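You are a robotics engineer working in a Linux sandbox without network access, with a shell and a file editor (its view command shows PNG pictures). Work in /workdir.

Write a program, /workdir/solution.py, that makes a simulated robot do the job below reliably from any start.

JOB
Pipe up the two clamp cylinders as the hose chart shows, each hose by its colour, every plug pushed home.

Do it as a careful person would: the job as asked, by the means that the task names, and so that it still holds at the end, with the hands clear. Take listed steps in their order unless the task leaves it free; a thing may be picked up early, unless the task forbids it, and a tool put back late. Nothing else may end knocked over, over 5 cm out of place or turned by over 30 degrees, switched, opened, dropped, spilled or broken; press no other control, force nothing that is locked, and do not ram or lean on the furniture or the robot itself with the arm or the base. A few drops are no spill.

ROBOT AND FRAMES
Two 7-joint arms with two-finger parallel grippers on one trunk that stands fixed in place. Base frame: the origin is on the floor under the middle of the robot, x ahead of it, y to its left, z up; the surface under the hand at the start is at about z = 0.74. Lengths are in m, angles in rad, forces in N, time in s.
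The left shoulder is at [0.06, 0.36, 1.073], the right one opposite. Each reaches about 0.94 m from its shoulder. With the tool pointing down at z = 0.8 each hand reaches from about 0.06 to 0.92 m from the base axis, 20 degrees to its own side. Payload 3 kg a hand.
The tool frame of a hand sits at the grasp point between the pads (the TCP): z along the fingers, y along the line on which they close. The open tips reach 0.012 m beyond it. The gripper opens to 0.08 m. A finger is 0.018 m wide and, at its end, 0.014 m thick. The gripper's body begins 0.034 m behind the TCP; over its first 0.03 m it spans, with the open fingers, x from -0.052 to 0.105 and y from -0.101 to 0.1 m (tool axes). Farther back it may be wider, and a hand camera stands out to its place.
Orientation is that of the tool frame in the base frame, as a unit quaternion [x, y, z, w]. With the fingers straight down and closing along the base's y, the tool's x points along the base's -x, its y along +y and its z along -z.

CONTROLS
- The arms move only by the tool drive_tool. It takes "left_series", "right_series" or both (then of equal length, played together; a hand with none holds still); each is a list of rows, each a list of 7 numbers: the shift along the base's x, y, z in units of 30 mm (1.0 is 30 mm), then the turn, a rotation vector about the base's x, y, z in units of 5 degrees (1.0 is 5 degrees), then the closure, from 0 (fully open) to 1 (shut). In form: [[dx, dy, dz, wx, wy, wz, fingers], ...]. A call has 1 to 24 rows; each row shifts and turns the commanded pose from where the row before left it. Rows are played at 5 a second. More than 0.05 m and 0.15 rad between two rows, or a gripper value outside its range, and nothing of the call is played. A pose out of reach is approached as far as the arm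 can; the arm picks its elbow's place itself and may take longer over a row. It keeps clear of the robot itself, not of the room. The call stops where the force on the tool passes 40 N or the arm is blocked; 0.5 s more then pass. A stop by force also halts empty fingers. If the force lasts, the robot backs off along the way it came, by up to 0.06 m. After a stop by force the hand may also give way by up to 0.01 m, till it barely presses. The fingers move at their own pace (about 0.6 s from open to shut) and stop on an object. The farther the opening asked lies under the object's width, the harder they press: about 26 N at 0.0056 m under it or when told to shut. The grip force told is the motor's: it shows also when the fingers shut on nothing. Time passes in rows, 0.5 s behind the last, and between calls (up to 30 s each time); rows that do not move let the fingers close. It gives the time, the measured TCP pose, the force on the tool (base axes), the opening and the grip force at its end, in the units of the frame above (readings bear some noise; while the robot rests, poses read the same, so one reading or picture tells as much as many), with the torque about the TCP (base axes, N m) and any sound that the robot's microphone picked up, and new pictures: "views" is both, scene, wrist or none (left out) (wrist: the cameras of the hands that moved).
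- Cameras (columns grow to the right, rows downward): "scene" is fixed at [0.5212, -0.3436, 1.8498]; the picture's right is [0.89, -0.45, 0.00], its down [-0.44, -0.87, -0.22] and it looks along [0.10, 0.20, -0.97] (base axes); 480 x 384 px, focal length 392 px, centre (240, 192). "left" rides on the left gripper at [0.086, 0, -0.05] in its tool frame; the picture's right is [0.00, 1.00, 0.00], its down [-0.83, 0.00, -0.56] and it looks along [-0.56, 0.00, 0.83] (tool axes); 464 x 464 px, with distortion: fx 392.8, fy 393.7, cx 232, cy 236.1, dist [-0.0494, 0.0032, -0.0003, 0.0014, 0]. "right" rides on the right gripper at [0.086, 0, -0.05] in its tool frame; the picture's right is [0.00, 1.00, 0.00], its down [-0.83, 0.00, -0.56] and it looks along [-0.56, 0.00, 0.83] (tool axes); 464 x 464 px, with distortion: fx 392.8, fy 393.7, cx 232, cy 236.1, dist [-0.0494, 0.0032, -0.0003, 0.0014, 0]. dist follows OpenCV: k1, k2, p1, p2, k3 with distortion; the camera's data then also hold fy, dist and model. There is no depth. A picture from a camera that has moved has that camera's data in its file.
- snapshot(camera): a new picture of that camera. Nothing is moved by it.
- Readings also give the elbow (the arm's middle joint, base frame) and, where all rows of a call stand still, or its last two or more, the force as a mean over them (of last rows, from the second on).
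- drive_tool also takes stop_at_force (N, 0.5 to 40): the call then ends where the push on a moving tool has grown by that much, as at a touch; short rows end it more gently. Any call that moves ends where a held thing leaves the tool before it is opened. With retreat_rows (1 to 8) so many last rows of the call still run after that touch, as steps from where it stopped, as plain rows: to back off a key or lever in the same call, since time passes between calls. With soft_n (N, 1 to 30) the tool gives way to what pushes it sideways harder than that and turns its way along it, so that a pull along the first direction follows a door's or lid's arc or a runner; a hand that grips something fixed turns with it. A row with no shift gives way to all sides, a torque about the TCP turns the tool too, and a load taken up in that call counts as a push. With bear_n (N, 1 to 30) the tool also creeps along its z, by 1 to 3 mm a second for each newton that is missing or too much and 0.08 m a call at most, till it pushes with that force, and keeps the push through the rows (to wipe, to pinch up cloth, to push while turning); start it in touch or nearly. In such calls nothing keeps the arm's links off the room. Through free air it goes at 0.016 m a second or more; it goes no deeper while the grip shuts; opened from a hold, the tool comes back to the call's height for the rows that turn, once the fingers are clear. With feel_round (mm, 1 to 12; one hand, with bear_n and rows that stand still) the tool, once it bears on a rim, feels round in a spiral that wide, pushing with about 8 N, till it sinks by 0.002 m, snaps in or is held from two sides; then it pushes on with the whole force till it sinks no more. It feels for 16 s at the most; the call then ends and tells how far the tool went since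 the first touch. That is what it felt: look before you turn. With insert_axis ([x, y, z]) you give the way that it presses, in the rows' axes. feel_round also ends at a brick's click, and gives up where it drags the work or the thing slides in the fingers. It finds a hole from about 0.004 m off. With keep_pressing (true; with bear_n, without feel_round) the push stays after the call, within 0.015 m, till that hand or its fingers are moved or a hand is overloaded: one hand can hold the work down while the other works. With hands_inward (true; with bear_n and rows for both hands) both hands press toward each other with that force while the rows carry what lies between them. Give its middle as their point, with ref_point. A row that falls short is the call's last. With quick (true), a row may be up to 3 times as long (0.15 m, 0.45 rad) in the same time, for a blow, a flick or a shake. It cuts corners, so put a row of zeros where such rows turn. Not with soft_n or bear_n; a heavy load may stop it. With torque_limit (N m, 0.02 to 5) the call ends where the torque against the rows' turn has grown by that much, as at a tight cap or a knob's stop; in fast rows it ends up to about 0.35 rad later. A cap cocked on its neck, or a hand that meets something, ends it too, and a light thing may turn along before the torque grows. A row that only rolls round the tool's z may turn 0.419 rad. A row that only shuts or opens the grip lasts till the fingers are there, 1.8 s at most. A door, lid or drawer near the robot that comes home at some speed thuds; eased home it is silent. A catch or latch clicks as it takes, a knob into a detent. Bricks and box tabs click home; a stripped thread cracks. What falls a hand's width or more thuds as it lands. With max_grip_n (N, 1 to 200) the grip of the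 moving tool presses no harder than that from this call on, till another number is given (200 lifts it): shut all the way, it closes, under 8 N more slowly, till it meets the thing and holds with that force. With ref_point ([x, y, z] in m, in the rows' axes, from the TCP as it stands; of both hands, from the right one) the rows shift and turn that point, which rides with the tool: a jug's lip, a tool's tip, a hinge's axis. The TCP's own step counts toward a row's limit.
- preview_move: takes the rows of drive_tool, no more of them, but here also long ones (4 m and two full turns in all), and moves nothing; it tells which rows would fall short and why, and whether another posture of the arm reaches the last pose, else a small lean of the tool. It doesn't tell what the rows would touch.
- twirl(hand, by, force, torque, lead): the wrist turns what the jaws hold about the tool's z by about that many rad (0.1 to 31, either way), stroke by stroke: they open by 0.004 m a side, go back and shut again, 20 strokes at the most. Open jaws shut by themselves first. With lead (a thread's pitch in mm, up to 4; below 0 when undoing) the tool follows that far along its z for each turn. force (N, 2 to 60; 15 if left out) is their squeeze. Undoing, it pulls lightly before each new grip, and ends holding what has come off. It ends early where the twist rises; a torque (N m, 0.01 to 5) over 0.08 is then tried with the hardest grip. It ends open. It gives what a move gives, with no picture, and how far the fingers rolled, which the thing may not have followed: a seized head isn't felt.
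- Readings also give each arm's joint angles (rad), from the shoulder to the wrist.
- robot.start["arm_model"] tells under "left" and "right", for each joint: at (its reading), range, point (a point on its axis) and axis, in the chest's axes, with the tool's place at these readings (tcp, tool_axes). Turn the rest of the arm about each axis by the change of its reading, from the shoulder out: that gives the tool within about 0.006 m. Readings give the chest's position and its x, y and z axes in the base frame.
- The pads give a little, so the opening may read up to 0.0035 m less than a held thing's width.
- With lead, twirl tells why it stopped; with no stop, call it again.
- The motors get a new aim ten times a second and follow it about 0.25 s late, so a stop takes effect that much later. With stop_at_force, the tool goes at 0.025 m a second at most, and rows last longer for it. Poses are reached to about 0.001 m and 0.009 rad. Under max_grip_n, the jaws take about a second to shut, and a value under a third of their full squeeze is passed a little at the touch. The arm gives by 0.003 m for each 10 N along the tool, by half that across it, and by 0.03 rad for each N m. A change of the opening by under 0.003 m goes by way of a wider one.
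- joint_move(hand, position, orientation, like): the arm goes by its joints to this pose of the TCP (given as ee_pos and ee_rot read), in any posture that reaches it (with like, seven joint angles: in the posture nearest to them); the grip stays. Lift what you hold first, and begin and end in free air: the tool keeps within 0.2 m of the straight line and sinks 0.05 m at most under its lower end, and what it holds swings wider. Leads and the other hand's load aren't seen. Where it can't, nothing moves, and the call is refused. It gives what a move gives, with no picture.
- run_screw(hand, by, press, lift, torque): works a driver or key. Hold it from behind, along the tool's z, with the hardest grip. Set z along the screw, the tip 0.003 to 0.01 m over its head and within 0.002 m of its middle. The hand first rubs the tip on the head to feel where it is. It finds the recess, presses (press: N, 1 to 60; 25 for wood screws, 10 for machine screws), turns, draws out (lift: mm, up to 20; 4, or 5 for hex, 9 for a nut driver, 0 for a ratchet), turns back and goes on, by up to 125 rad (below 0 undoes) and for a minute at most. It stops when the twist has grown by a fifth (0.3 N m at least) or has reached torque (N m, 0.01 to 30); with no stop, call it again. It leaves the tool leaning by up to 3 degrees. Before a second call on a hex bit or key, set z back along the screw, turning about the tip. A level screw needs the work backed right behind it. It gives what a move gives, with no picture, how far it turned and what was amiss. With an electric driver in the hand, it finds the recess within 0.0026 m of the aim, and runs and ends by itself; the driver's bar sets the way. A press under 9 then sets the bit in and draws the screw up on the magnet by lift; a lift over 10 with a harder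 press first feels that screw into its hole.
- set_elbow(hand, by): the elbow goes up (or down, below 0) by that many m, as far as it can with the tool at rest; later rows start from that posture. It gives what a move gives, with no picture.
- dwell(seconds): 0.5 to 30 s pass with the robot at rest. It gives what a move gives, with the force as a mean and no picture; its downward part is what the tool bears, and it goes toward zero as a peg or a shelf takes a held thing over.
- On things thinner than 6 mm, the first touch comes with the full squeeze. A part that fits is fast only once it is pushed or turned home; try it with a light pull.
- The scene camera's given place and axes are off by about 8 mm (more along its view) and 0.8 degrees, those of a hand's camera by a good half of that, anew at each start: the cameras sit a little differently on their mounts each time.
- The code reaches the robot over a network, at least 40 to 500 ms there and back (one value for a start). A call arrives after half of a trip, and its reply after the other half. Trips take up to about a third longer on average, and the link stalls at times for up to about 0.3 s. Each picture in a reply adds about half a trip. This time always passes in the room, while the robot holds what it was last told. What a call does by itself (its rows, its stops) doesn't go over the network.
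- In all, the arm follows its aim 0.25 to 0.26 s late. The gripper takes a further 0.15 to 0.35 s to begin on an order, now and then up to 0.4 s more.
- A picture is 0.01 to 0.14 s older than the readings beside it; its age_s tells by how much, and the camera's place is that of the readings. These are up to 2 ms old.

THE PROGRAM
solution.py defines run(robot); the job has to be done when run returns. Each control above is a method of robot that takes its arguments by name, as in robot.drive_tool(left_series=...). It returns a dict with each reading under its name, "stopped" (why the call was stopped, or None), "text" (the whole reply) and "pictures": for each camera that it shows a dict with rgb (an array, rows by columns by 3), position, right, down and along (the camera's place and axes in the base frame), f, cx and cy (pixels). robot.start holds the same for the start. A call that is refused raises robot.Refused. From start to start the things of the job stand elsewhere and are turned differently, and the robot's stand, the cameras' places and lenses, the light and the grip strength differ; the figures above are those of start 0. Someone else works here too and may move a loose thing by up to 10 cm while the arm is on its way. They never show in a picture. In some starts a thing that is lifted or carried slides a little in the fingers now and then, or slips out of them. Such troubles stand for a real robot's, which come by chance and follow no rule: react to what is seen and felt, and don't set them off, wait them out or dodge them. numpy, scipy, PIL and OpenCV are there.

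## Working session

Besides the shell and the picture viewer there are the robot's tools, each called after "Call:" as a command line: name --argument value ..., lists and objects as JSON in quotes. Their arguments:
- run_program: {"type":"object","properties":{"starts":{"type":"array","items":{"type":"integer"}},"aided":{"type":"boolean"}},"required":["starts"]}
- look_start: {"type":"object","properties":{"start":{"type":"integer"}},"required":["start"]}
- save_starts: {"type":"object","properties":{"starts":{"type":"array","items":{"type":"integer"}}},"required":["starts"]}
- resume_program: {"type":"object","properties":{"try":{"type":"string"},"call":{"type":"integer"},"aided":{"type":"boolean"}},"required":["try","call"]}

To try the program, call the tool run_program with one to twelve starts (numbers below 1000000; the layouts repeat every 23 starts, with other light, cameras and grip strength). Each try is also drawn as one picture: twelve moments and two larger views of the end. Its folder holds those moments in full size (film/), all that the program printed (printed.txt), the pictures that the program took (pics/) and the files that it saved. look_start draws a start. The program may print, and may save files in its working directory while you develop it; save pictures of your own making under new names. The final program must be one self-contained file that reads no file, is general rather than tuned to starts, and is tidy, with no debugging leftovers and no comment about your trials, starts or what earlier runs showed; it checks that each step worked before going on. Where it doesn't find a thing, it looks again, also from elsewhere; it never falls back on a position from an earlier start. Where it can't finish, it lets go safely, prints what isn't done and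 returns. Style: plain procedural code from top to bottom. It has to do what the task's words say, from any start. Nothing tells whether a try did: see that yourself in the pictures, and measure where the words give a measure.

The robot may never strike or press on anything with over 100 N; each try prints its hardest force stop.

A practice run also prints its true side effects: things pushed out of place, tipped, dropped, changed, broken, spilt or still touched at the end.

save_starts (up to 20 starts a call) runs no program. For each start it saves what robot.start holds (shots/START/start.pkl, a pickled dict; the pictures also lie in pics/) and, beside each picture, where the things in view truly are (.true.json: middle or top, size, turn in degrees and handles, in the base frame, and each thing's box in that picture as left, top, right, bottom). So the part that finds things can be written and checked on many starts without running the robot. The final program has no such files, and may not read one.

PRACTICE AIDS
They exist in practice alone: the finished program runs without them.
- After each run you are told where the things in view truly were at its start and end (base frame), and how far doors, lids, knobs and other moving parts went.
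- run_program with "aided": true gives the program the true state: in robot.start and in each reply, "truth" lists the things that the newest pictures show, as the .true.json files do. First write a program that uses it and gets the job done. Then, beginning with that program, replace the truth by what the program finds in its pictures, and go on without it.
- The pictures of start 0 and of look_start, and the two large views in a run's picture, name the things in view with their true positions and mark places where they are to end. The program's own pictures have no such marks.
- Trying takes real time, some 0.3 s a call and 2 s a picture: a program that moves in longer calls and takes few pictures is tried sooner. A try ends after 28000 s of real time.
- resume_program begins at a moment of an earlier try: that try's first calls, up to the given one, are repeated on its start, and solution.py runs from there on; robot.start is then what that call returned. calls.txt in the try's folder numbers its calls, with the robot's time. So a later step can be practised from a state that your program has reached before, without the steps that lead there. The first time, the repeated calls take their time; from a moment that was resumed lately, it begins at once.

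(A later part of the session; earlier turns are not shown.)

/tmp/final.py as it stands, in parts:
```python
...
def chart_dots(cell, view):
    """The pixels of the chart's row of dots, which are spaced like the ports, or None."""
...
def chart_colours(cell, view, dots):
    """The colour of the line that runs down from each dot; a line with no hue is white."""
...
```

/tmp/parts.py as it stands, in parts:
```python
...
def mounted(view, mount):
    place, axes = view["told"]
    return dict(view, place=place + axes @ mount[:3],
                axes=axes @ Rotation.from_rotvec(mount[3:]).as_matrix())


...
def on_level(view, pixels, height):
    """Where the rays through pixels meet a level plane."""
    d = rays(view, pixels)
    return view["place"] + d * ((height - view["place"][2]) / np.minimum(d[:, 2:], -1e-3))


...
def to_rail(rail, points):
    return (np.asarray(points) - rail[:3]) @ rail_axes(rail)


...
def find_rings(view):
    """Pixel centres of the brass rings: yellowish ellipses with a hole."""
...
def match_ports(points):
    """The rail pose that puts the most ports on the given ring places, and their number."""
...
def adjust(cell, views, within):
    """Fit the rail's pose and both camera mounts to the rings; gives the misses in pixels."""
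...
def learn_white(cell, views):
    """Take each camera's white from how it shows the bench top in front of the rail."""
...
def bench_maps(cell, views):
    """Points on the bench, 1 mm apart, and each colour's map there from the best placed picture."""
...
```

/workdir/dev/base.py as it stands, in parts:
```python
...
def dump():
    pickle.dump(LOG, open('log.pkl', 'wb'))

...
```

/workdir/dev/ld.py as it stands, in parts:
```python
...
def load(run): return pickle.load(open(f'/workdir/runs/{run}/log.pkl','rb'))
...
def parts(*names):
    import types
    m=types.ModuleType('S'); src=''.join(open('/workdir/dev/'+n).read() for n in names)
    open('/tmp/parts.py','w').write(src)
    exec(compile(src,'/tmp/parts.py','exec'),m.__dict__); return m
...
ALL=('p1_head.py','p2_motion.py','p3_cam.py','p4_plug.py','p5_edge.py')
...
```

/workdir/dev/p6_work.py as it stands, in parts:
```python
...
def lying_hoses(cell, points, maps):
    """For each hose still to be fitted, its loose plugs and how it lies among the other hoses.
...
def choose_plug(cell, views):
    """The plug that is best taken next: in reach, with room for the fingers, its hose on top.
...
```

```bash
cd /workdir; sed -n 800,1160p solution.py
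```

```text
def sight_frame(view, plug):
    """Axes along the line of sight to a plug, across the plug, and along it in the picture."""
    sight = unit(plug[0] - view["place"])
    aside = unit(np.cross(sight, plug[1]))
    return np.array([sight, aside, np.cross(aside, sight)])


def clear_grasp(cell, hand, plug):
    """A grasp of a lying plug that keeps off the bench and the rail, turned a little if need be, or None."""
    centre, axis = plug
    plug = centre, unit([axis[0], axis[1], min(axis[2], 0)])
    yaw = grasp_pose(hand, plug)[1][0]
    poses = [grasp_pose(hand, plug, yaw + turn) for turn in (0, 4, -4, 8, -8, 12, -12)]
    return next((pose for pose in poses if not hits_rail(cell, *pose)), None)


def take_lying(cell, hand, colour, plug):
    """Look at a lying plug from two heights and grasp its sleeve."""
    cell["grip"][hand] = 1 - 0.022 / 0.08
    place, angles = grasp_pose(hand, plug)
    if not move(cell, {hand: [(place + 0.17 * UP, angles), (place + 0.09 * UP, angles)]}):
        return False
    views = [look(cell, hand)]
    found = search_plane(cell, views[0], colour, plug[0], np.eye(3)[:2], 0.03)
    pose = found and clear_grasp(cell, hand, found[0])
    if not pose or not go(cell, hand, pose[0] + 0.035 * UP, pose[1]):
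        return False
    views.append(look(cell, hand))
    frame = sight_frame(views[0], found[0])
    guess = found[0][0] - [0.002, 0, PATCH] @ frame, found[0][1]
    (centre, axis), support = trace_plug(views, guess, frame, [0.012, 0.003, 0.005, 0.15, 0.3])
    centre = centre - 0.001 * frame[0]
    centre[2] = max(centre[2], cell["table"] + 0.007)
    pose = clear_grasp(cell, hand, (centre, axis))
    if support < 0.33 or not pose or not settle(cell, hand, pose[0] + 0.012 * UP, pose[1]):
        return False
    return touch_down(cell, hand, pose[0]) < 0.0025 and shut_on(cell, hand, (centre, axis))


def shut_on(cell, hand, plug):
    """Shut the fingers on a plug and keep how it sits between them; if they miss its sleeve, they open again."""
    width = opening(cell, hand)
    set_grip(cell, hand, 0)
    if not on_sleeve(cell, hand):
        set_grip(cell, hand, width)
        return False
    centre, axis = in_tool(tool_pose(cell, hand), plug)
    cell["held"][hand] = (centre * [1, 0, 1], unit(axis * [1, 0, 1]))
    return True


def check_held(cell, hand, doubt):
    """Whether a hand still holds its plug; a picture that beats the doubt tells where it has slid to."""
    if not on_sleeve(cell, hand):
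        return False
    view, pose = look(cell, hand), tool_pose(cell, hand)
    plug = in_base(pose, cell["held"][hand])
    aside = pose[1].apply([0, 1, 0])
    frame = np.array([plug[1], aside, np.cross(plug[1], aside)])
    _, unmoved = trace_plug([view], plug, frame, [0.002, 0.001, 0.002, 0.03, 0.12])
    slid, support = trace_plug([view], plug, frame, [0.012, 0.002, 0.008, 0.06, 0.4])
    if support > unmoved + doubt:
        cell["held"][hand] = in_tool(pose, slid)
    return True


def hang_hose(cell, hand, far_end, caught):
    """Draw a hose out from under others if need be, and raise it over its far end till that hangs free."""
    side, rail = SIDE[hand], cell["rail"]
    if caught:
        edge = max([side * PORTS[port] for port in cell["home"]] + [0.1]) + 0.06
        out = from_rail(rail, [-0.11, side * (edge + SPAN), 0.05])
        out[1] = side * np.clip(side * out[1], side * cell["aim"][hand][0][1], 0.72)
        if not go(cell, hand, out, (90 * side, LEAN, 0), speed=0.12, stop_at_force=8):
            return False
        far_end = out + (far_end - out) * min(1, SPAN / np.linalg.norm(far_end - out))
    foot = np.array([np.clip(far_end[0], rail[0] - 0.15, rail[0] - 0.08),
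                     side * max(side * far_end[1], 0.1), cell["table"]])
    away = (cell["aim"][hand][0] - far_end) * [1, 1, 0]
    top = foot + [0, 0.06 * side, 0.335]
    way = [(far_end * [1, 1, 0] + cell["table"] * UP + 0.9 * away + 0.15 * UP, cell["angles"][hand]),
           (foot + 0.6 * away + 0.27 * UP, cell["angles"][hand]),
           (top + 0.15 * away - 0.015 * UP, (90 * side, LEAN, 0)), (top, (90 * side, LEAN, 0))]
    return (move(cell, {hand: way}, speed=0.12) and lift_off(cell, hand)) or hang_again(cell, hand)


def lift_off(cell, hand):
    """Raise a hose that just touches the bench so slowly that it doesn't swing."""
    place = cell["aim"][hand][0]
    return go(cell, hand, [place[0], place[1], cell["table"] + 0.385], speed=0.012)


# ---------------------------------------------------------------- taking the second plug

def sight_hanging(cell, view, colour, guess):
    """Where the line of sight to a hanging plug passes the height that it is expected at."""
    found = [p for p in search_plane(cell, view, colour, guess, np.eye(3)[[0, 2]], 0.09) if p[1][2] < -0.7]
    if not found:
        return None
    sight = found[0][0] - view["place"]
    return view["place"] + sight * (guess[2] - view["place"][2]) / sight[2]


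def watch_hanging(cell, hand, colour, guess):
    """A picture of a hanging plug, its place at the expected height, and how far it swings."""
    views = []
    for _ in range(4):
        views.append(look(cell, hand))
        time.sleep(0.1)
    places = [sight_hanging(cell, view, colour, guess) for view in views]
    if any(place is None for place in places):
        return views[0], guess, np.inf
    middle = np.argmin(np.linalg.norm(places - np.mean(places, axis=0), axis=1))
    return views[middle], places[middle], np.linalg.norm(np.ptp(places, axis=0))


def hanging_place(cell, holder):
    """Where a hand holds a hose out to the other one, and about where its lower plug then hangs."""
    above = np.array([cell["rail"][0] - 0.125, 0.16 * SIDE[holder], cell["table"] + 0.44])
    return above, above - [0, 0.058 * SIDE[holder], 0.335]


def steady(cell, holder):
    """Stop a hanging hose from swinging: let its end touch the bench, and lift it off again."""
    above, _ = hanging_place(cell, holder)
    return go(cell, holder, above - 0.115 * UP, (90 * SIDE[holder], LEAN, 0), speed=0.1) and lift_off(cell, holder)


def take_hanging(cell, holder, colour):
    """Hold a hanging hose out to the other hand, which takes its lower plug from the side."""
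    hand, side = OTHER[holder], SIDE[holder]
    above, guess = hanging_place(cell, holder)
    if not go(cell, holder, above, (90 * side, LEAN, 0), speed=0.1, ease=22):
        return False
    cell["grip"][hand] = 0.1
    place, angles = grasp_pose(hand, (guess, -UP), -90 * side, 0.004)
    back = attitude(angles).apply([0, 0, -1])
    station = place + 0.11 * back + [-0.03, 0, 0]
    if not go(cell, hand, station + [0, -0.08 * side, 0.08], angles):
        return False
    for attempt in range(5):
        if not go(cell, hand, station, angles) or not holding(cell, holder):
            return False
        far, centre, swing = watch_hanging(cell, hand, colour, guess)
        if swing > 0.004 + 0.002 * attempt:
            if not (steady(cell, holder) and go(cell, holder, above, ease=16)):
                return False
            continue
        views, frame = [far], sight_frame(far, (centre, -UP))
        for turn, distance in ((35, 0.07), (0, 0.04)):
            if not go(cell, hand, *grasp_pose(hand, (centre, -UP), -(90 + turn) * side, distance)):
                return False
            views.append(look(cell, hand))
        centre = centre + [0.004, 0, -PATCH] @ frame
        plumb, bent = (trace_plug(views, (centre, -UP), frame, [0.018, 0.003, 0.005, *lean])
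                       for lean in ((0.25, 0.02), (0.5, 0.8)))
        plug, support = bent if bent[1] > plumb[1] + 0.08 else plumb
        if support < 0.33:
            continue
        if not settle(cell, hand, *grasp_pose(hand, plug, -90 * side, 0.004)):
            return False
        if shut_on(cell, hand, plug):
            return level_hose(cell, holder)
    return False


def level_hose(cell, upper):
    """Swing a hose that two hands hold upright down to lie level between them."""
    lower, side = OTHER[upper], SIDE[upper]
    start, span = cell["aim"][lower][0], cell["aim"][upper][0] - cell["aim"][lower][0]
    end = np.array([cell["rail"][0] - 0.125, -0.15 * side, cell["table"] + 0.16])
    ways = {upper: [], lower: []}
    for s in np.linspace(0, 1, 5)[1:]:
        place = start + s * (end - start)
        slope = (1 - s) * np.arctan2(span[2], side * span[1])
        hose = ((1 - s) * np.linalg.norm(span) + s * 0.3) * np.array([0, side * np.cos(slope), np.sin(slope)])
        ways[lower].append((place, (1 - s) * cell["angles"][lower] + s * np.array([-90 * side, CARRY, 0])))
        ways[upper].append((place + hose, (90 * side, CARRY, 0)))
    return move(cell, ways, speed=0.15)


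# ---------------------------------------------------------------- plugging in

def plugging_pose(cell, hand, port, gap, roll):
    """The tool's pose that has the held plug's tip a gap before a port.

    The hand leans back far enough for its body to clear the solenoids and the gauge.
    """
    centre, axis = cell["held"][hand]
    pitch = np.clip(np.degrees(np.arctan2(axis[2], -axis[0])), LEAN, 35)
    angles = np.array([np.degrees(cell["rail"][3]), pitch, roll])
    return from_rail(cell["rail"], [-gap, PORTS[port], 0]) - attitude(angles).apply(centre + TIP * axis), angles


def push_home(cell, hand, spiral):
    """Feel the held plug into the port before it and push; True if it then withstands a light pull."""
    inward = rail_axes(cell["rail"])[:, 0]
    drive(cell, {hand: [[0, 0, 0, 0, 0, 0, 1]] * 10}, bear_n=18, insert_axis=inward.tolist(), feel_round=spiral)
    take_bearings(cell, hand)
    proof = 5 if "snap" in cell["reply"]["text"] else 13
    home = cell["aim"][hand][0]
    for _ in range(6):
        shift(cell, hand, -0.0015 * inward)
        if cell["reply"][hand + "_force"] @ inward > proof:
            go(cell, hand, home)
            return True
    return False


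def beside_port(cell, port, side, height):
    """An easy pose for the free end of a hose that is plugged into a port."""
    return from_rail(cell["rail"], [-0.135, PORTS[port] + 0.265 * side, height]), (70 * side, CARRY, 0)


def plug_in(cell, hand, port):
    """Bring the held plug to a port and push it home; the other hand follows with its end."""
    other, side = OTHER[hand], SIDE[hand]
    rolls = -side * np.array([0, 7, 14, 20])
    roll = next((r for r in rolls if in_reach(cell, hand, *plugging_pose(cell, hand, port, -0.022, r))), rolls[-1])
    place, angles = plugging_pose(cell, hand, port, 0.012, roll)
    ways = {hand: [(place + [-0.025, 0, 0.08], angles), (place, angles)]}
    if holding(cell, other):
        ways[other] = [beside_port(cell, port, -side, height) for height in (0.1, 0.05)]
    if not move(cell, ways, speed=0.15):
        return False
    for spiral, doubt in ((4, 0.15), (6, 0.02), (8, 0.02)):
        if not check_held(cell, hand, doubt):
            return False
        if not settle(cell, hand, *plugging_pose(cell, hand, port, 0.004, roll)):
            return False
        if push_home(cell, hand, spiral):
            cell["home"].add(port)
            let_go(cell, hand)
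            return True
        go(cell, hand, *plugging_pose(cell, hand, port, 0.015, roll))
    return False


def let_go(cell, hand):
    """Open the fingers just enough, draw them off and park the hand."""
    set_grip(cell, hand, 0.021)
    shift(cell, hand, cell["aim"][hand][1].apply([0, 0, -0.06]))
    park(cell, hand)


def hang_again(cell, holder):
    """Raise a held hose by one end so that it hangs again; the other hand lets go of its end."""
    hand, side = OTHER[holder], SIDE[holder]
    above, below = hanging_place(cell, holder)
    if holding(cell, hand):
        level = {h: [([above[0], 0.15 * SIDE[h], cell["table"] + 0.16], (90 * SIDE[h], CARRY, 0))] for h in HANDS}
        place, angles = grasp_pose(hand, (below + 0.004 * UP, -UP), -90 * side, 0.004)
        level[holder].append((above, (90 * side, LEAN, 0)))
        level[hand].append((place, angles))
        move(cell, level, speed=0.15)
    if cell["aim"][hand][0][1] * SIDE[hand] < 0.4 or cell["grip"][hand] == 1:
        let_go(cell, hand)
    return holding(cell, holder) and go(cell, holder, above, (90 * side, LEAN, 0), speed=0.1) and steady(cell, holder)


def lay_down(cell, colour):
    """Put what a hand still holds of a hose back on the bench, clear of its edges, and park both hands."""
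    holder = next((hand for hand in HANDS if holding(cell, hand)), None)
    if holder:
        side, filled = SIDE[holder], filled_ports(cell, colour)
        if filled:
            side = np.sign(sum(PORTS[port] - PORTS[filled[0]] for port in cell["chart"][colour]))
            way = [beside_port(cell, filled[0], side, height) for height in (0.08, 0)]
        elif cell["aim"][holder][0][2] < cell["table"] + 0.125 and not holding(cell, OTHER[holder]):
            way = []
        else:
            hang_again(cell, holder)
            way = [(from_rail(cell["rail"], [x, y * side, z]), (yaw * side, LEAN, 0)) for x, y, z, yaw in
                   ((-0.085, 0.28, 0.35, 90), (-0.075, 0.32, 0.26, 90), (-0.04, 0.47, 0.14, 80), (0, 0.57, 0, 75))]
        if not way or move(cell, {holder: way}, speed=0.08):
            go(cell, holder, [*cell["aim"][holder][0][:2], cell["table"] + 0.016], speed=0.02, stop_at_force=3)
    for hand in HANDS:
        if cell["grip"][hand] == 1:
            let_go(cell, hand)
    park(cell, *HANDS)


def fit_hose(cell, choice):
    """Pick a hose up by the chosen plug and plug in its loose ends."""
    colour, holder = choice["colour"], choice["hand"]
    if not take_lying(cell, holder, colour, choice["plug"]) or not shift(cell, holder, 0.04 * UP, speed=0.1):
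        return False
    empty = [port for port in cell["chart"][colour] if port not in cell["home"]]
    if len(empty) == 1:
        return plug_in(cell, holder, empty[0])
    if not hang_hose(cell, holder, choice["far_end"], choice["caught"]):
        return False
    ports = dict(zip(HANDS, sorted(empty, key=PORTS.get, reverse=True)))
    first, second = sorted(HANDS, key=lambda h: -SIDE[h] * from_rail(cell["rail"], [0, PORTS[ports[h]], 0])[1])
    for _ in range(3):
        if take_hanging(cell, holder, colour) and plug_in(cell, first, ports[first]):
            return holding(cell, second) and plug_in(cell, second, ports[second])
        holder = next((hand for hand in (second, first) if holding(cell, hand)), None)
        if holder is None or not hang_again(cell, holder):
            break
    return False


def fit_hoses(cell):
    """Look the bench over and deal with one hose after another, till all are fitted or none can be taken."""
    vantage = 0
    for _ in range(30):
        views = survey(cell, *VANTAGES[vantage])
        if not open_colours(cell):
            return
        choice = choose_plug(cell, views)
        if choice is None:
            vantage += 1
            if vantage == len(VANTAGES):
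                return
            continue
        vantage = 0
        cell["tried"].append((choice["plug"][0], choice["push"]))
        if choice["nudge"]:
            nudge(cell, choice["hand"], *choice["nudge"])
        elif not fit_hose(cell, choice):
            lay_down(cell, choice["colour"])


def new_cell(robot):
    """All that the program knows about the robot and the bench."""
    cell = {"robot": robot, "reply": robot.start, "table": 0.74, "rail": None, "chart": None, "home": set(),
            "tried": [], "white": {}, "held": {}, "aim": {}, "angles": {hand: np.zeros(3) for hand in HANDS},
            "mount": {hand: np.zeros(6) for hand in HANDS}, "grip": {hand: 0.0 for hand in HANDS},
            "posture": {hand: robot.start[hand + "_joint angles"] for hand in HANDS}}
    take_bearings(cell, *HANDS)
    return cell


def run(robot):
    cell = new_cell(robot)
    if not any(find_rail(cell) for _ in range(2)):
        print("Not done: the ports were not found, so no hose is fitted.")
        return
    cell["chart"] = read_chart(cell)
    if cell["chart"] is None:
        print("Not done: the hose chart could not be read, so no hose is fitted.")
        return
    fit_hoses(cell)
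    for colour in open_colours(cell):
        empty = [port for port in cell["chart"][colour] if port not in cell["home"]]
        print(f"Not done: the {colour} hose is not home in {' and '.join(empty)}.")
    if not open_colours(cell):
        print("All five hoses are fitted as the chart shows.")
```

```bash
cd /workdir/runs/033_start16109; mkdir -p /workdir/v; python3 -c "
from PIL import Image, ImageDraw
names=['055_left','058_left','138_left','141_left','159_left','162_left','236_left','239_left','242_left','247_left','250_left','318_left']
W=Image.new('RGB',(464*4,464*3))
for i,n in enumerate(names):
    im=Image.open(f'pics/{n}.png').convert('RGB'); ImageDraw.Draw(im).text((5,5),n,fill=(255,255,0)); W.paste(im,(464*(i%4),464*(i//4)))
W.save('/workdir/v/a.png')
"
```

```text
(no output)
```

View /workdir/v/a.png

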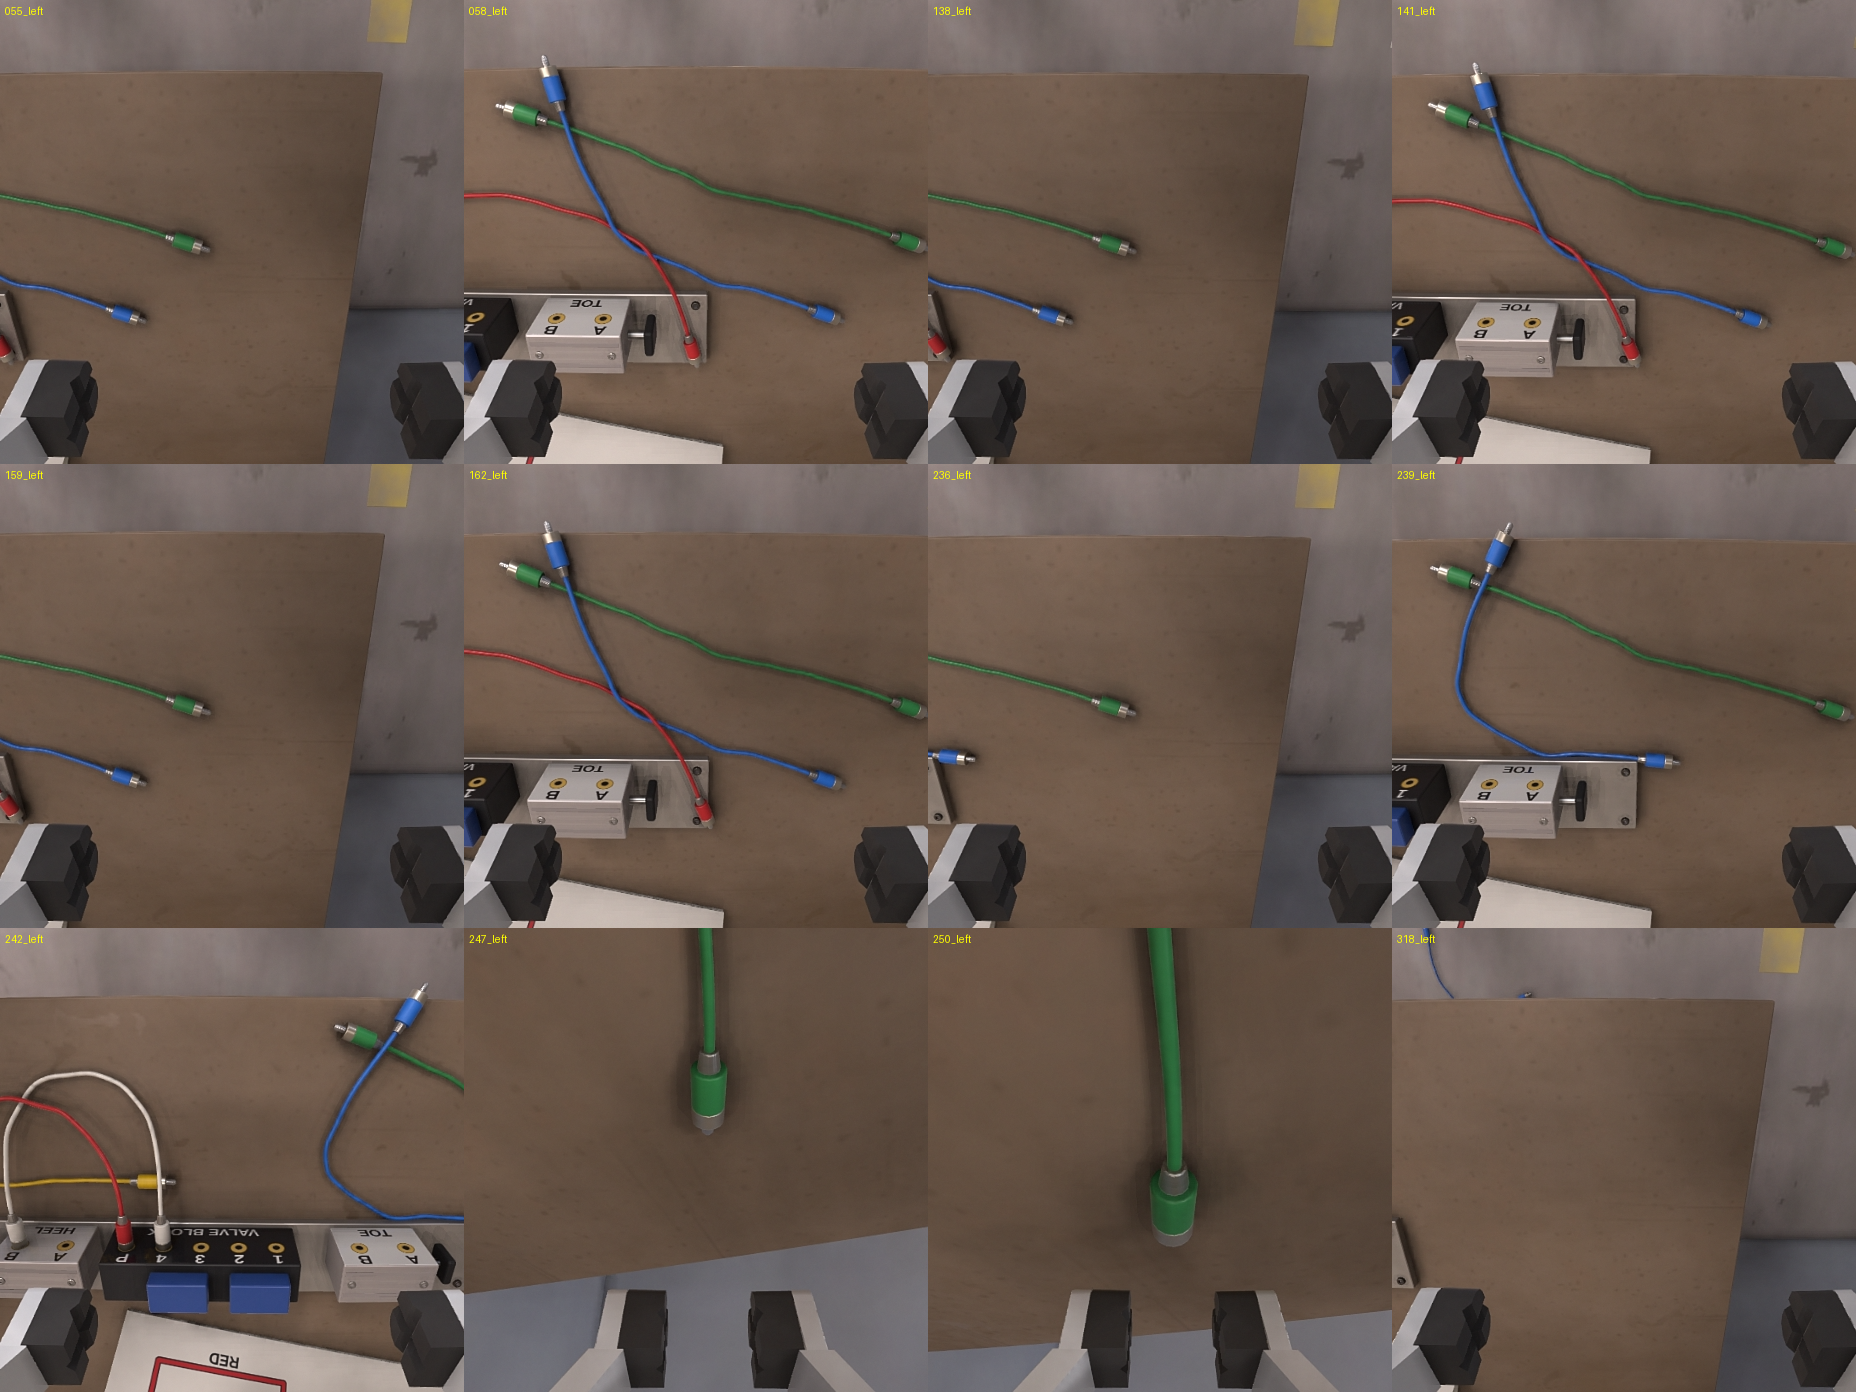

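```bash
cd /workdir/dev; cat t18.py; cat t14.py; cat hook.py; cat build.sh; cat /workdir/runs/033_start16109/pics/239_left.json
```

```text
from ld import *
import time,re
from multiprocessing import Pool
S=parts(*ALL,'p6_work.py'); S.note=lambda *a:None
S.in_reach=lambda *a:True
runs={}
for run in sorted(glob.glob('/workdir/runs/0*_start*')):
    run=run.split('/')[-1]
    if int(run[:3]) in (11,12,14,17,20,21,26): runs[int(run.split('start')[1])%23]=run
def one(lay):
    run=runs[lay]; L=load(run); E=[e for e in L if 'survey' in e['stack']]
    cell=dict(E[0]['cell'],tried=[]); views=[view_of(S,e) for e in E[:6]]
    pts,maps=S.bench_maps(cell,views); H=S.lying_hoses(cell,pts,maps)
    o=S.choose_plug(cell,views)
    fl=' '.join(c[0]+('T' if h['on_top'] else 'u')+('O' if h['overlies'] else '') for c,h in H.items())
    im=np.clip(sum(maps[c][...,None]*np.array(PAL[c]) for c in maps),0,255).astype(np.uint8)
    at=np.unravel_index(np.argmin(np.linalg.norm(pts-o['plug'][0],axis=2)),pts.shape[:2])
    cv2.circle(im,(int(at[1]),int(at[0])),25,(255,0,255),2)
    im=np.ascontiguousarray(im[::-1,::-1][190:420,230:1330]); cv2.putText(im,str(lay),(5,30),0,1,(255,255,255),2)
    return lay,run,fl,(round(float(o['cost']),1),o['colour'],o['hand'],o['plug'][0][:2].round(3).tolist(),o['push'][:2].round(3).tolist(),bool(o['caught']),o['urgency']),cv2.resize(im,None,fx=0.45,fy=0.45,interpolation=cv2.INTER_AREA)
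with Pool(4) as p: R=p.map(one,sorted(runs))
for r in R: print(*r[:4])
ims=[r[4] for r in R]; ims+=[ims[0]*0]*(-len(ims)%3)
cv2.imwrite('/workdir/v/a.png',np.vstack([np.hstack(ims[i:i+3]) for i in range(0,len(ims),3)])[...,::-1])
from ld import *
S=parts(*ALL,'p6_work.py'); S.note=lambda *a:None
ims=[]
for a in sys.argv[1:]:
    run,k=a.split(':'); k=int(k)
    L=load(run); E=[e for e in L if 'survey' in e['stack']]; k=k%(len(E)//6); E=E[6*k:6*k+6]
    cell=E[-1]['cell']; views=[view_of(S,e) for e in E]
    pts,maps=S.bench_maps(cell,views)
    print(a,E[0]['n'],{c:[(round(float(s),2),pts[a][:2].round(3).tolist()) for s,a,d in S.spot_plugs(maps[c]) if s>0.55] for c in maps if not set(cell['chart'][c])&cell['home']})
    im=np.clip(sum(maps[c][...,None]*np.array(PAL[c]) for c in maps),0,255).astype(np.uint8)[::-1,::-1]
    ims.append(cv2.resize(im[60:],None,fx=0.7,fy=0.7,interpolation=cv2.INTER_AREA))
cv2.imwrite('/workdir/v/a.png',np.vstack(ims)[...,::-1])


# ---- dev logging
import pickle as _pk, time as _tm, traceback as _tb
LOG = []
DEV = []
def _say(*a): DEV.append(' '.join(str(x) for x in a))
TAG = ['']
class _Spy:
    def __init__(s, r): s.r = r; s.start = r.start; s.Refused = r.Refused; s.last = r.start; s.n = 0
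    def __getattr__(s, name):
        f = getattr(s.r, name)
        def call(**kw):
            out = f(**kw); s.n += 1
            if 'time' in out: s.last = out
            ex = [l for l in out['text'].split('\n') if l and not l.startswith(('left_', 'right_', 'chest', 'time', 'taken', 'left joints', 'right joints'))]
            if ex and name != 'preview_move': _say('   #%d t=%s %s: %s' % (s.n, s.last['time'], name, ' | '.join(ex)[:260]))
            if out.get('pictures'):
                import sys
                fr = sys._getframe(1); st = []
                while fr and len(st) < 4: st.append(fr.f_code.co_name); fr = fr.f_back
                c = CELL[0]
                LOG.append({'n': s.n, 'stack': st, 'pictures': out['pictures'], 'truth': out.get('truth'), 'last': {k: v for k, v in s.last.items() if k not in ('pictures', 'text', 'arm_model', 'truth')},
                            'cell': _pk.loads(_pk.dumps({k: v for k, v in c.items() if k not in ('robot', 'reply') and not k.startswith('_')}))})
            s.truth = out.get('truth') or s.__dict__.get('truth')
            return out
        return call
CELL = [None]
_new_cell = new_cell
def new_cell(robot):
    CELL[0] = _new_cell(robot); return CELL[0]
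_run = run
def run(robot):
    t0 = _tm.time()
    try:
        _run(_Spy(robot))
    except Exception:
        _say(_tb.format_exc()); print('CRASH', _tb.format_exc().strip().split('\n')[-1][:150])
    _pk.dump(LOG, open('log.pkl', 'wb'))
    open('dev.txt', 'w').write('\n'.join(DEV) + '\n')
    print('real s', round(_tm.time() - t0), 'pics', len(LOG))
def _true(colour):
    out = []
    for t in CELL[0]['robot'].__dict__.get('truth') or []:
        if t['name'] == colour + ' plug':
            h = np.radians(t['yaw'] + 90); e = np.radians(t['tilt'] - 90)
            a = np.array([np.cos(h) * np.cos(e), np.sin(h) * np.cos(e), np.sin(e)])
            out.append((np.array(t['centre']) - 0.005 * a, a))
    return out
def _f(x):
    if isinstance(x, dict): return {k: _f(v) for k, v in x.items()}
    if isinstance(x, tuple): return tuple(_f(v) for v in x)
    if isinstance(x, (np.ndarray, float, np.floating)): return np.round(x, 4).tolist()
    if isinstance(x, np.generic): return x.item()
    return x
def note(tag, *a):
    r = CELL[0]['robot']
    head = '#%d t=%s %s' % (r.n, r.last['time'], tag)
    if len(a) == 4 and isinstance(a[0], str) and isinstance(a[1], str) and a[0] in HANDS and a[1] in COLOURS:
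        hand, colour, plug, q = a
        T = _true(colour); pose = tool_pose(CELL[0], hand)
        show = (lambda p: in_tool(pose, p)) if tag in ('held', 'believed') else (lambda p: p)
        p = show(plug)
        s = '%s %s q=%.2f c=%s a=%s' % (hand, colour, q, np.round(p[0] * 1000, 1), np.round(np.degrees(np.arcsin(p[1]))))
        if T:
            t = show(min(T, key=lambda t: np.linalg.norm(t[0] - plug[0])))
            s += '  ERR %s ang %s' % (np.round((p[0] - t[0]) * 1000, 1), np.round(np.degrees(p[1] - t[1])))
        _say(head, s)
    else:
        _say(head, *[_f(x) for x in a])
_note = note
def note(*a):
    try: _note(*a)
    except Exception as e: _say('note failed', a[0], e)
#!/bin/bash
# dev build; ./final.sh makes the file without logging
cd /workdir/dev; cat p1_head.py p2_motion.py p3_cam.py p4_plug.py p5_edge.py p5_chart.py p6_work.py "$@" hook.py > ../solution.py; python3 -c "import ast;ast.parse(open('/workdir/solution.py').read())"
{"position": [0.5405, 0.2498, 1.0864], "right": [-0.004, 1.0, -0.0021], "down": [0.9116, 0.0045, 0.4111], "along": [0.4111, -0.0002, -0.9116], "f": 392.8, "cx": 232.0, "cy": 236.1, "fy": 393.7, "dist": [-0.0494, 0.0032, -0.0003, 0.0014, 0], "model": "radial", "age_s": 0.108}
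```

```bash
cd /workdir/dev; cat ld.py; cat > fromfinal.py <<'E'
# rebuild a cell and the survey views from the pictures of a run of the final build
from ld import *
import json
from scipy.spatial.transform import Rotation
from PIL import Image
def pic(S,run,name,mount):
    d=json.load(open(f'/workdir/runs/{run}/pics/{name}.json')); rgb=np.array(Image.open(f'/workdir/runs/{run}/pics/{name}.png').convert('RGB'))
    hand=name.split('_')[1]
    axes=np.array([d['right'],d['down'],d['along']]).T
    v={'hand':hand,'rgb':rgb,'dist':np.array(d['dist'],float),'lens':np.array([[d['f'],0,d['cx']],[0,d['fy'],d['cy']],[0,0,1.0]]),'told':(np.array(d['position']),Rotation.from_matrix(axes).as_matrix())}
    return S.mounted(v,mount[hand])
def calib(S,run):
    names=sorted(f.split('/')[-1][:-4] for f in glob.glob(f'/workdir/runs/{run}/pics/*.png') if 'scene' not in f and '000_' not in f)
    cell={'table':0.74,'home':set(),'tried':[],'white':{},'mount':{h:np.zeros(6) for h in S.HANDS}}
    views=[]
    for n in names[:18]:
        v=pic(S,run,n,cell['mount']); views.append(dict(v,rings=S.find_rings(v)))
    pts=[S.on_level(v,v['rings'],0.784) for v in views[:2] if len(v['rings'])]
    sc,cell['rail']=S.match_ports(np.concatenate(pts))
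    S.adjust(cell,views[:2],0.016); S.adjust(cell,views[:10],0.014); S.adjust(cell,views,0.014); m=S.adjust(cell,views,0.004)
    cell['table']=cell['rail'][2]-S.PORT_HEIGHT
    views=[S.mounted(v,cell['mount'][v['hand']]) for v in views]
    S.learn_white(cell,views)
    v=pic(S,run,names[18],cell['mount']); dots=S.chart_dots(cell,v); col=S.chart_colours(cell,v,dots)
    cell['chart']={c:[p for p,k in zip(S.PORTS,col) if k==c] for c in S.COLOURS}
    return cell
E
cat > t23.py <<'E'
from fromfinal import *
import pickle
S=parts(*ALL,'p6_work.py'); S.note=lambda *a:None
run='033_start16109'
cell=calib(S,run); print(cell['rail'],cell['chart'])
pickle.dump(cell,open('/workdir/v/c16109.pkl','wb'))
for names,home in ((['055_left','056_right','058_left','059_right','062_left','063_right'],[]),(['138_left','139_right','141_left','142_right','145_left','146_right'],['white']),(['236_left','237_right','239_left','240_right','242_left','243_right'],['white','red'])):
    cell['home']={p for c in home for p in cell['chart'][c]}
    views=[pic(S,run,n,cell['mount']) for n in names]
    pts,maps=S.bench_maps(cell,views); H=S.lying_hoses(cell,pts,maps)
    for c,h in H.items(): print(c,h['on_top'],h['caught'],h['overlies'],[(S.to_rail(cell['rail'],p[0])[:2].round(3).tolist(),round(np.degrees(np.arctan2(p[1][1],p[1][0])))) for p in h['plugs']])
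    L=[]
    S.in_reach=lambda cell,hand,*p:(L.append(sys._getframe(1).f_locals['option']),False)[1]
    S.choose_plug(cell,views)
    seen={}
    for o in L:
        k=(o['colour'],tuple(o['plug'][0].round(3)),o['hand']); seen[k]=seen.get(k,0)+1
        if seen[k]<=2: print('   ',round(float(o['cost']),1),o['colour'],o['hand'],o['plug'][0][:2].round(3),o['push'][:2].round(3),o['caught'],o['urgency'],np.round(o['pose'][1]))
E
python3 t23.py
```

```text
import sys,pickle,glob,numpy as np,cv2
sys.path.insert(0,'/workdir/dev')
from mont import mont
from scipy.spatial.transform import Rotation
def load(run): return pickle.load(open(f'/workdir/runs/{run}/log.pkl','rb'))
def view_of(S,e,cell=None):
    cell=cell or e['cell']
    (hand,p),=[(h,p) for h,p in e['pictures'].items() if h!='scene']
    class R:
        def snapshot(s,camera): return {'pictures':{hand:p}}
    return S.look(dict(cell,robot=R()),hand)
def rgb(e):
    (hand,p),=[(h,p) for h,p in e['pictures'].items()][:1]
    return p['rgb'][::-1,::-1] if hand!='scene' else p['rgb']
def parts(*names):
    import types
    m=types.ModuleType('S'); src=''.join(open('/workdir/dev/'+n).read() for n in names)
    open('/tmp/parts.py','w').write(src)
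    exec(compile(src,'/tmp/parts.py','exec'),m.__dict__); return m
def true_plugs(truth, colour):
    out=[]
    for t in truth or []:
        if t['name']==colour+' plug':
            h=np.radians(t['yaw']+90); e=np.radians(t['tilt']-90)
            a=np.array([np.cos(h)*np.cos(e),np.sin(h)*np.cos(e),np.sin(e)])
            out.append((np.array(t['centre'])-0.005*a,a))
    return out
def pose_of(e):
    hand=list(e['pictures'])[0]
    return np.array(e['last'][hand+'_ee_pos']),Rotation.from_quat(e['last'][hand+'_ee_rot'])
def nearest_true(e,p):
    return min([(c,t) for c in PAL for t in true_plugs(e['truth'],c)],key=lambda x:np.linalg.norm(x[1][0]-p))
def crop(S,v,p,half=60,size=230):
    m=S.project(v,p).astype(int).clip(0,463); im=cv2.copyMakeBorder(v['rgb'],half,half,half,half,cv2.BORDER_CONSTANT)
    return cv2.resize(im[m[1]:m[1]+2*half,m[0]:m[0]+2*half][::-1,::-1],(size,size),interpolation=cv2.INTER_CUBIC)
PAL={'yellow':(255,230,0),'blue':(40,90,255),'green':(0,220,60),'white':(255,255,255),'red':(255,30,30)}
def overlay(S,v,plug,half=70,scale=2,others=()):
    im=cv2.resize(v['rgb'],None,fx=scale,fy=scale,interpolation=cv2.INTER_CUBIC)
    for pl,col in [(plug,(0,255,255))]+[(o,(255,0,255)) for o in others]:
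        c,a=pl; sd=S.across(a); an=np.linspace(0,2*np.pi,40)
        for s,r in ((-0.0175,S.PLUG[1][2]),(-0.0095,0.007),(0.0095,0.007),(0.0175,S.PLUG[3][2])):
            P=c+s*a+r*(np.outer(np.cos(an),sd[0])+np.outer(np.sin(an),sd[1]))
            px=(S.project(v,P)+0.5)*scale-0.5
            for q in px[::2]: 
                if 0<=q[1]<len(im)-1 and 0<=q[0]<len(im)-1: im[int(round(q[1])),int(round(q[0]))]=col
    m=((S.project(v,plug[0])+0.5)*scale).astype(int).clip(0,len(im)); h=half*scale
    im=cv2.copyMakeBorder(im,h,h,h,h,cv2.BORDER_CONSTANT)
    return im[m[1]:m[1]+2*h,m[0]:m[0]+2*h][::-1,::-1]
ALL=('p1_head.py','p2_motion.py','p3_cam.py','p4_plug.py','p5_edge.py')
def edges_on(S,v,plug,half=60,size=300):
    c,a=plug; asd=S.unit(np.cross(a,v['place']-c)); F=np.array([a,np.cross(asd,a),asd])
    m=S.project(v,c).astype(int).clip(0,463); im=cv2.copyMakeBorder(v['rgb'],half,half,half,half,cv2.BORDER_CONSTANT)
    im=im[m[1]:m[1]+2*half,m[0]:m[0]+2*half]; k=size/(2*half)
    im=cv2.resize((255*(im/255.)**0.6).astype(np.uint8),(size,size),interpolation=cv2.INTER_CUBIC)
    for q in (S.project(v,c+S.plug_edges().mean(1)@F)-m+half+0.5)*k-0.5: cv2.circle(im,tuple(np.round(q).astype(int)),1,(0,255,255),-1)
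    return im[::-1,::-1]
def cases(S,runs,fn):
    out=[]
    for run in runs:
        for i,e in enumerate(load(run)):
            if fn in e['stack'] and e['truth']:
                v=view_of(S,e); p=pose_of(e)
                c,t=nearest_true(e,p[0]+p[1].apply([0,0,0.03*(fn!='check_held')]))
                out.append((f'{run[1:3]}/{run[9:]}:{i}',v,p,c,t,e['cell']))
    return outTraceback (most recent call last):
  File "/workdir/dev/t23.py", line 5, in <module>
    cell=calib(S,run); print(cell['rail'],cell['chart'])
  File "/workdir/dev/fromfinal.py", line 24, in calib
    v=pic(S,run,names[18],cell['mount']); dots=S.chart_dots(cell,v); col=S.chart_colours(cell,v,dots)
                                               ^^^^^^^^^^^^
AttributeError: module 'S' has no attribute 'chart_dots'
```

```bash
cd /workdir/dev; sed -i "s/S=parts(\*ALL,'p6_work.py')/S=parts(*ALL,'p5_chart.py','p6_work.py')/" t23.py; python3 t23.py
```

```text
[ 7.64843415e-01 -2.97594017e-02  7.84641757e-01  2.65615350e-04] {'yellow': ['TOE A', '2'], 'blue': ['TOE B', '1'], 'green': ['3', 'HEEL A'], 'white': ['4', 'HEEL B'], 'red': ['P', 'AIR']}
yellow True False True [([-0.052, -0.414], -90), ([-0.049, -0.053], 90)]
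blue False True False [([-0.199, 0.163], -170), ([0.02, 0.411], 65)]
green False True False [([-0.063, 0.48], 70), ([-0.178, 0.137], -105)]
white True False True [([-0.064, -0.338], -75), ([-0.159, 0.01], 105)]
red False True False [([-0.102, 0.0], -85), ([0.069, 0.275], 10)]
    -4.6 white left [ 0.606 -0.02 ] [-0. -0.] False 14 [105.  18.   0.]
    -3.9 white right [ 0.606 -0.02 ] [-0. -0.] False 14 [105.  18.   0.]
    -3.9 red right [ 0.663 -0.03 ] [-0.02  -0.002] True 14 [ 5. 18.  0.]
    -3.4 yellow right [ 0.713 -0.444] [0. 0.] False 0.0 [-90.  18.   0.]
    -2.4 red left [ 0.663 -0.03 ] [-0.02  -0.002] True 14 [ 5. 18.  0.]
    -2.4 white left [ 0.606 -0.02 ] [0.019 0.005] False 14 [15. 18.  0.]
    -1.7 white right [ 0.606 -0.02 ] [-0.019 -0.005] False 14 [15. 18.  0.]
    -1.1 yellow right [ 0.713 -0.444] [-0.02 -0.  ] False 2.5 [ 0. 18.  0.]
    0.3 red right [ 0.663 -0.03 ] [-0.035 -0.003] True 14 [ 5. 18.  0.]
    0.8 white right [ 0.701 -0.368] [-0.048 -0.013] False 2.5 [15. 18.  0.]
    1.1 white right [ 0.701 -0.368] [-0.068 -0.018] False 2.5 [15. 18.  0.]
    1.8 red left [ 0.663 -0.03 ] [-0.035 -0.003] True 14 [ 5. 18.  0.]
    2.3 yellow left [ 0.713 -0.444] [0. 0.] False 0.0 [-90.  18.   0.]
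    2.4 green left [0.702 0.45 ] [-0.  0.] True 0.0 [70. 18.  0.]
    2.4 blue left [0.785 0.381] [-0.  0.] True 0.0 [65. 18.  0.]
    4.6 yellow left [ 0.713 -0.444] [-0.02 -0.  ] False 2.5 [ 0. 18.  0.]
    4.7 green left [0.702 0.45 ] [-0.019  0.007] True 2.5 [-20.  18.   0.]
    4.7 blue left [0.785 0.381] [-0.018  0.008] True 2.5 [-25.  18.   0.]
    6.0 white left [ 0.701 -0.368] [-0.048 -0.013] False 2.5 [15. 18.  0.]
    6.2 yellow right [ 0.716 -0.083] [-0.07 -0.  ] False 14 [180. -40.   0.]
    6.4 white left [ 0.701 -0.368] [-0.068 -0.018] False 2.5 [15. 18.  0.]
    6.5 yellow right [ 0.716 -0.083] [-0.09 -0.  ] False 14 [180. -40.   0.]
    6.5 yellow left [ 0.716 -0.083] [-0.07 -0.  ] False 14 [-180.  -40.    0.]
    6.8 yellow left [ 0.716 -0.083] [-0.09 -0.  ] False 14 [-180.  -40.    0.]
    7.7 blue right [0.785 0.381] [-0.  0.] True 0.0 [65. 18.  0.]
    8.0 blue left [0.566 0.133] [ 0. -0.] True 14 [-170.   18.    0.]
    8.1 green left [0.587 0.107] [ 0. -0.] True 14 [-105.   18.    0.]
    8.2 green right [0.702 0.45 ] [-0.  0.] True 0.0 [70. 18.  0.]
    8.8 green right [0.587 0.107] [ 0. -0.] True 14 [-105.   18.    0.]
    9.1 blue right [0.566 0.133] [ 0. -0.] True 14 [190.  18.   0.]
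    9.9 blue right [0.785 0.381] [ 0.018 -0.008] True 2.5 [-25.  18.   0.]
    10.4 green right [0.702 0.45 ] [ 0.019 -0.007] True 2.5 [-20.  18.   0.]
    14.1 green left [0.587 0.107] [ 0.019 -0.005] True 14 [-15.  18.   0.]
    14.7 green right [0.587 0.107] [ 0.019 -0.005] True 14 [-15.  18.   0.]
yellow True True False [([-0.052, -0.414], -90), ([-0.049, -0.053], 90)]
blue False True False [([-0.199, 0.163], -165), ([0.02, 0.411], 70)]
green False True False [([-0.063, 0.48], 70), ([-0.181, 0.139], -110)]
red False True False [([-0.101, 0.0], -85), ([0.065, 0.287], 20)]
    -3.9 red right [ 0.664 -0.03 ] [-0.02  -0.002] True 14 [ 5. 18.  0.]
    -3.7 red right [ 0.664 -0.03 ] [-0.035 -0.003] True 14 [ 5. 18.  0.]
    -2.4 red left [ 0.664 -0.03 ] [-0.02  -0.002] True 14 [ 5. 18.  0.]
    -2.2 red left [ 0.664 -0.03 ] [-0.035 -0.003] True 14 [ 5. 18.  0.]
    0.6 yellow right [ 0.713 -0.444] [0. 0.] True 0.0 [-90.  18.   0.]
    2.4 green left [0.702 0.45 ] [-0.  0.] True 0.0 [70. 18.  0.]
    2.5 blue left [0.785 0.381] [-0.  0.] True 0.0 [70. 18.  0.]
    2.9 yellow right [ 0.713 -0.444] [-0.02 -0.  ] True 2.5 [ 0. 18.  0.]
    4.7 green left [0.702 0.45 ] [-0.019  0.007] True 2.5 [-20.  18.   0.]
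    4.8 blue left [0.785 0.381] [ 0.019 -0.007] True 2.5 [-20.  18.   0.]
    6.3 yellow left [ 0.713 -0.444] [0. 0.] True 0.0 [-90.  18.   0.]
    7.8 blue right [0.785 0.381] [-0.  0.] True 0.0 [70. 18.  0.]
    8.2 green right [0.702 0.45 ] [-0.  0.] True 0.0 [70. 18.  0.]
    8.6 yellow left [ 0.713 -0.444] [-0.02 -0.  ] True 2.5 [ 0. 18.  0.]
    10.0 blue right [0.785 0.381] [ 0.019 -0.007] True 2.5 [-20.  18.   0.]
    10.2 green left [0.584 0.109] [ 0. -0.] True 14 [-110.   18.    0.]
    10.4 green right [0.702 0.45 ] [ 0.019 -0.007] True 2.5 [-20.  18.   0.]
    10.9 green right [0.584 0.109] [ 0. -0.] True 14 [-110.   18.    0.]
    11.4 blue left [0.566 0.133] [ 0. -0.] True 14 [-165.   18.    0.]
    12.5 blue right [0.566 0.133] [ 0. -0.] True 14 [195.  18.   0.]
    14.1 green left [0.584 0.109] [ 0.019 -0.007] True 14 [-20.  18.   0.]
    14.7 green right [0.584 0.109] [ 0.019 -0.007] True 14 [-20.  18.   0.]
    15.4 blue right [0.566 0.133] [ 0.023 -0.087] True 14 [-75.  18.   0.]
    15.6 blue left [0.566 0.133] [ 0.023 -0.087] True 14 [-75.  18.   0.]
yellow True True False [([-0.052, -0.413], -90), ([-0.048, -0.053], 90)]
blue True True False [([-0.204, 0.171], 150), ([-0.004, 0.309], 80)]
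green True True False [([-0.063, 0.478], 70), ([-0.184, 0.137], -110)]
    0.4 green left [0.702 0.448] [-0.  0.] True 0.0 [70. 18.  0.]
    0.6 yellow right [ 0.713 -0.443] [0. 0.] True 0.0 [-90.  18.   0.]
    1.3 blue left [0.561 0.141] [0.045 0.078] True 2.5 [60. 18.  0.]
    2.0 blue left [0.561 0.141] [-0. -0.] True 14 [150.  18.   0.]
    2.7 green left [0.702 0.448] [-0.019  0.007] True 2.5 [-20.  18.   0.]
    2.9 yellow right [ 0.713 -0.443] [-0.02 -0.  ] True 2.5 [ 0. 18.  0.]
    5.2 blue right [0.561 0.141] [0.045 0.078] True 2.5 [60. 18.  0.]
    5.3 blue right [0.561 0.141] [-0. -0.] True 14 [150.  18.   0.]
    5.7 green left [0.581 0.107] [ 0. -0.] True 14 [-110.   18.    0.]
    6.2 green right [0.702 0.448] [-0.  0.] True 0.0 [70. 18.  0.]
    6.3 yellow left [ 0.713 -0.443] [0. 0.] True 0.0 [-90.  18.   0.]
    6.4 green right [0.581 0.107] [ 0. -0.] True 14 [-110.   18.    0.]
    8.4 green right [0.702 0.448] [ 0.019 -0.007] True 2.5 [-20.  18.   0.]
    8.6 yellow left [ 0.713 -0.443] [-0.02 -0.  ] True 2.5 [ 0. 18.  0.]
    10.3 green left [0.581 0.107] [ 0.019 -0.007] True 14 [-20.  18.   0.]
    11.0 green right [0.581 0.107] [ 0.019 -0.007] True 14 [-20.  18.   0.]
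```

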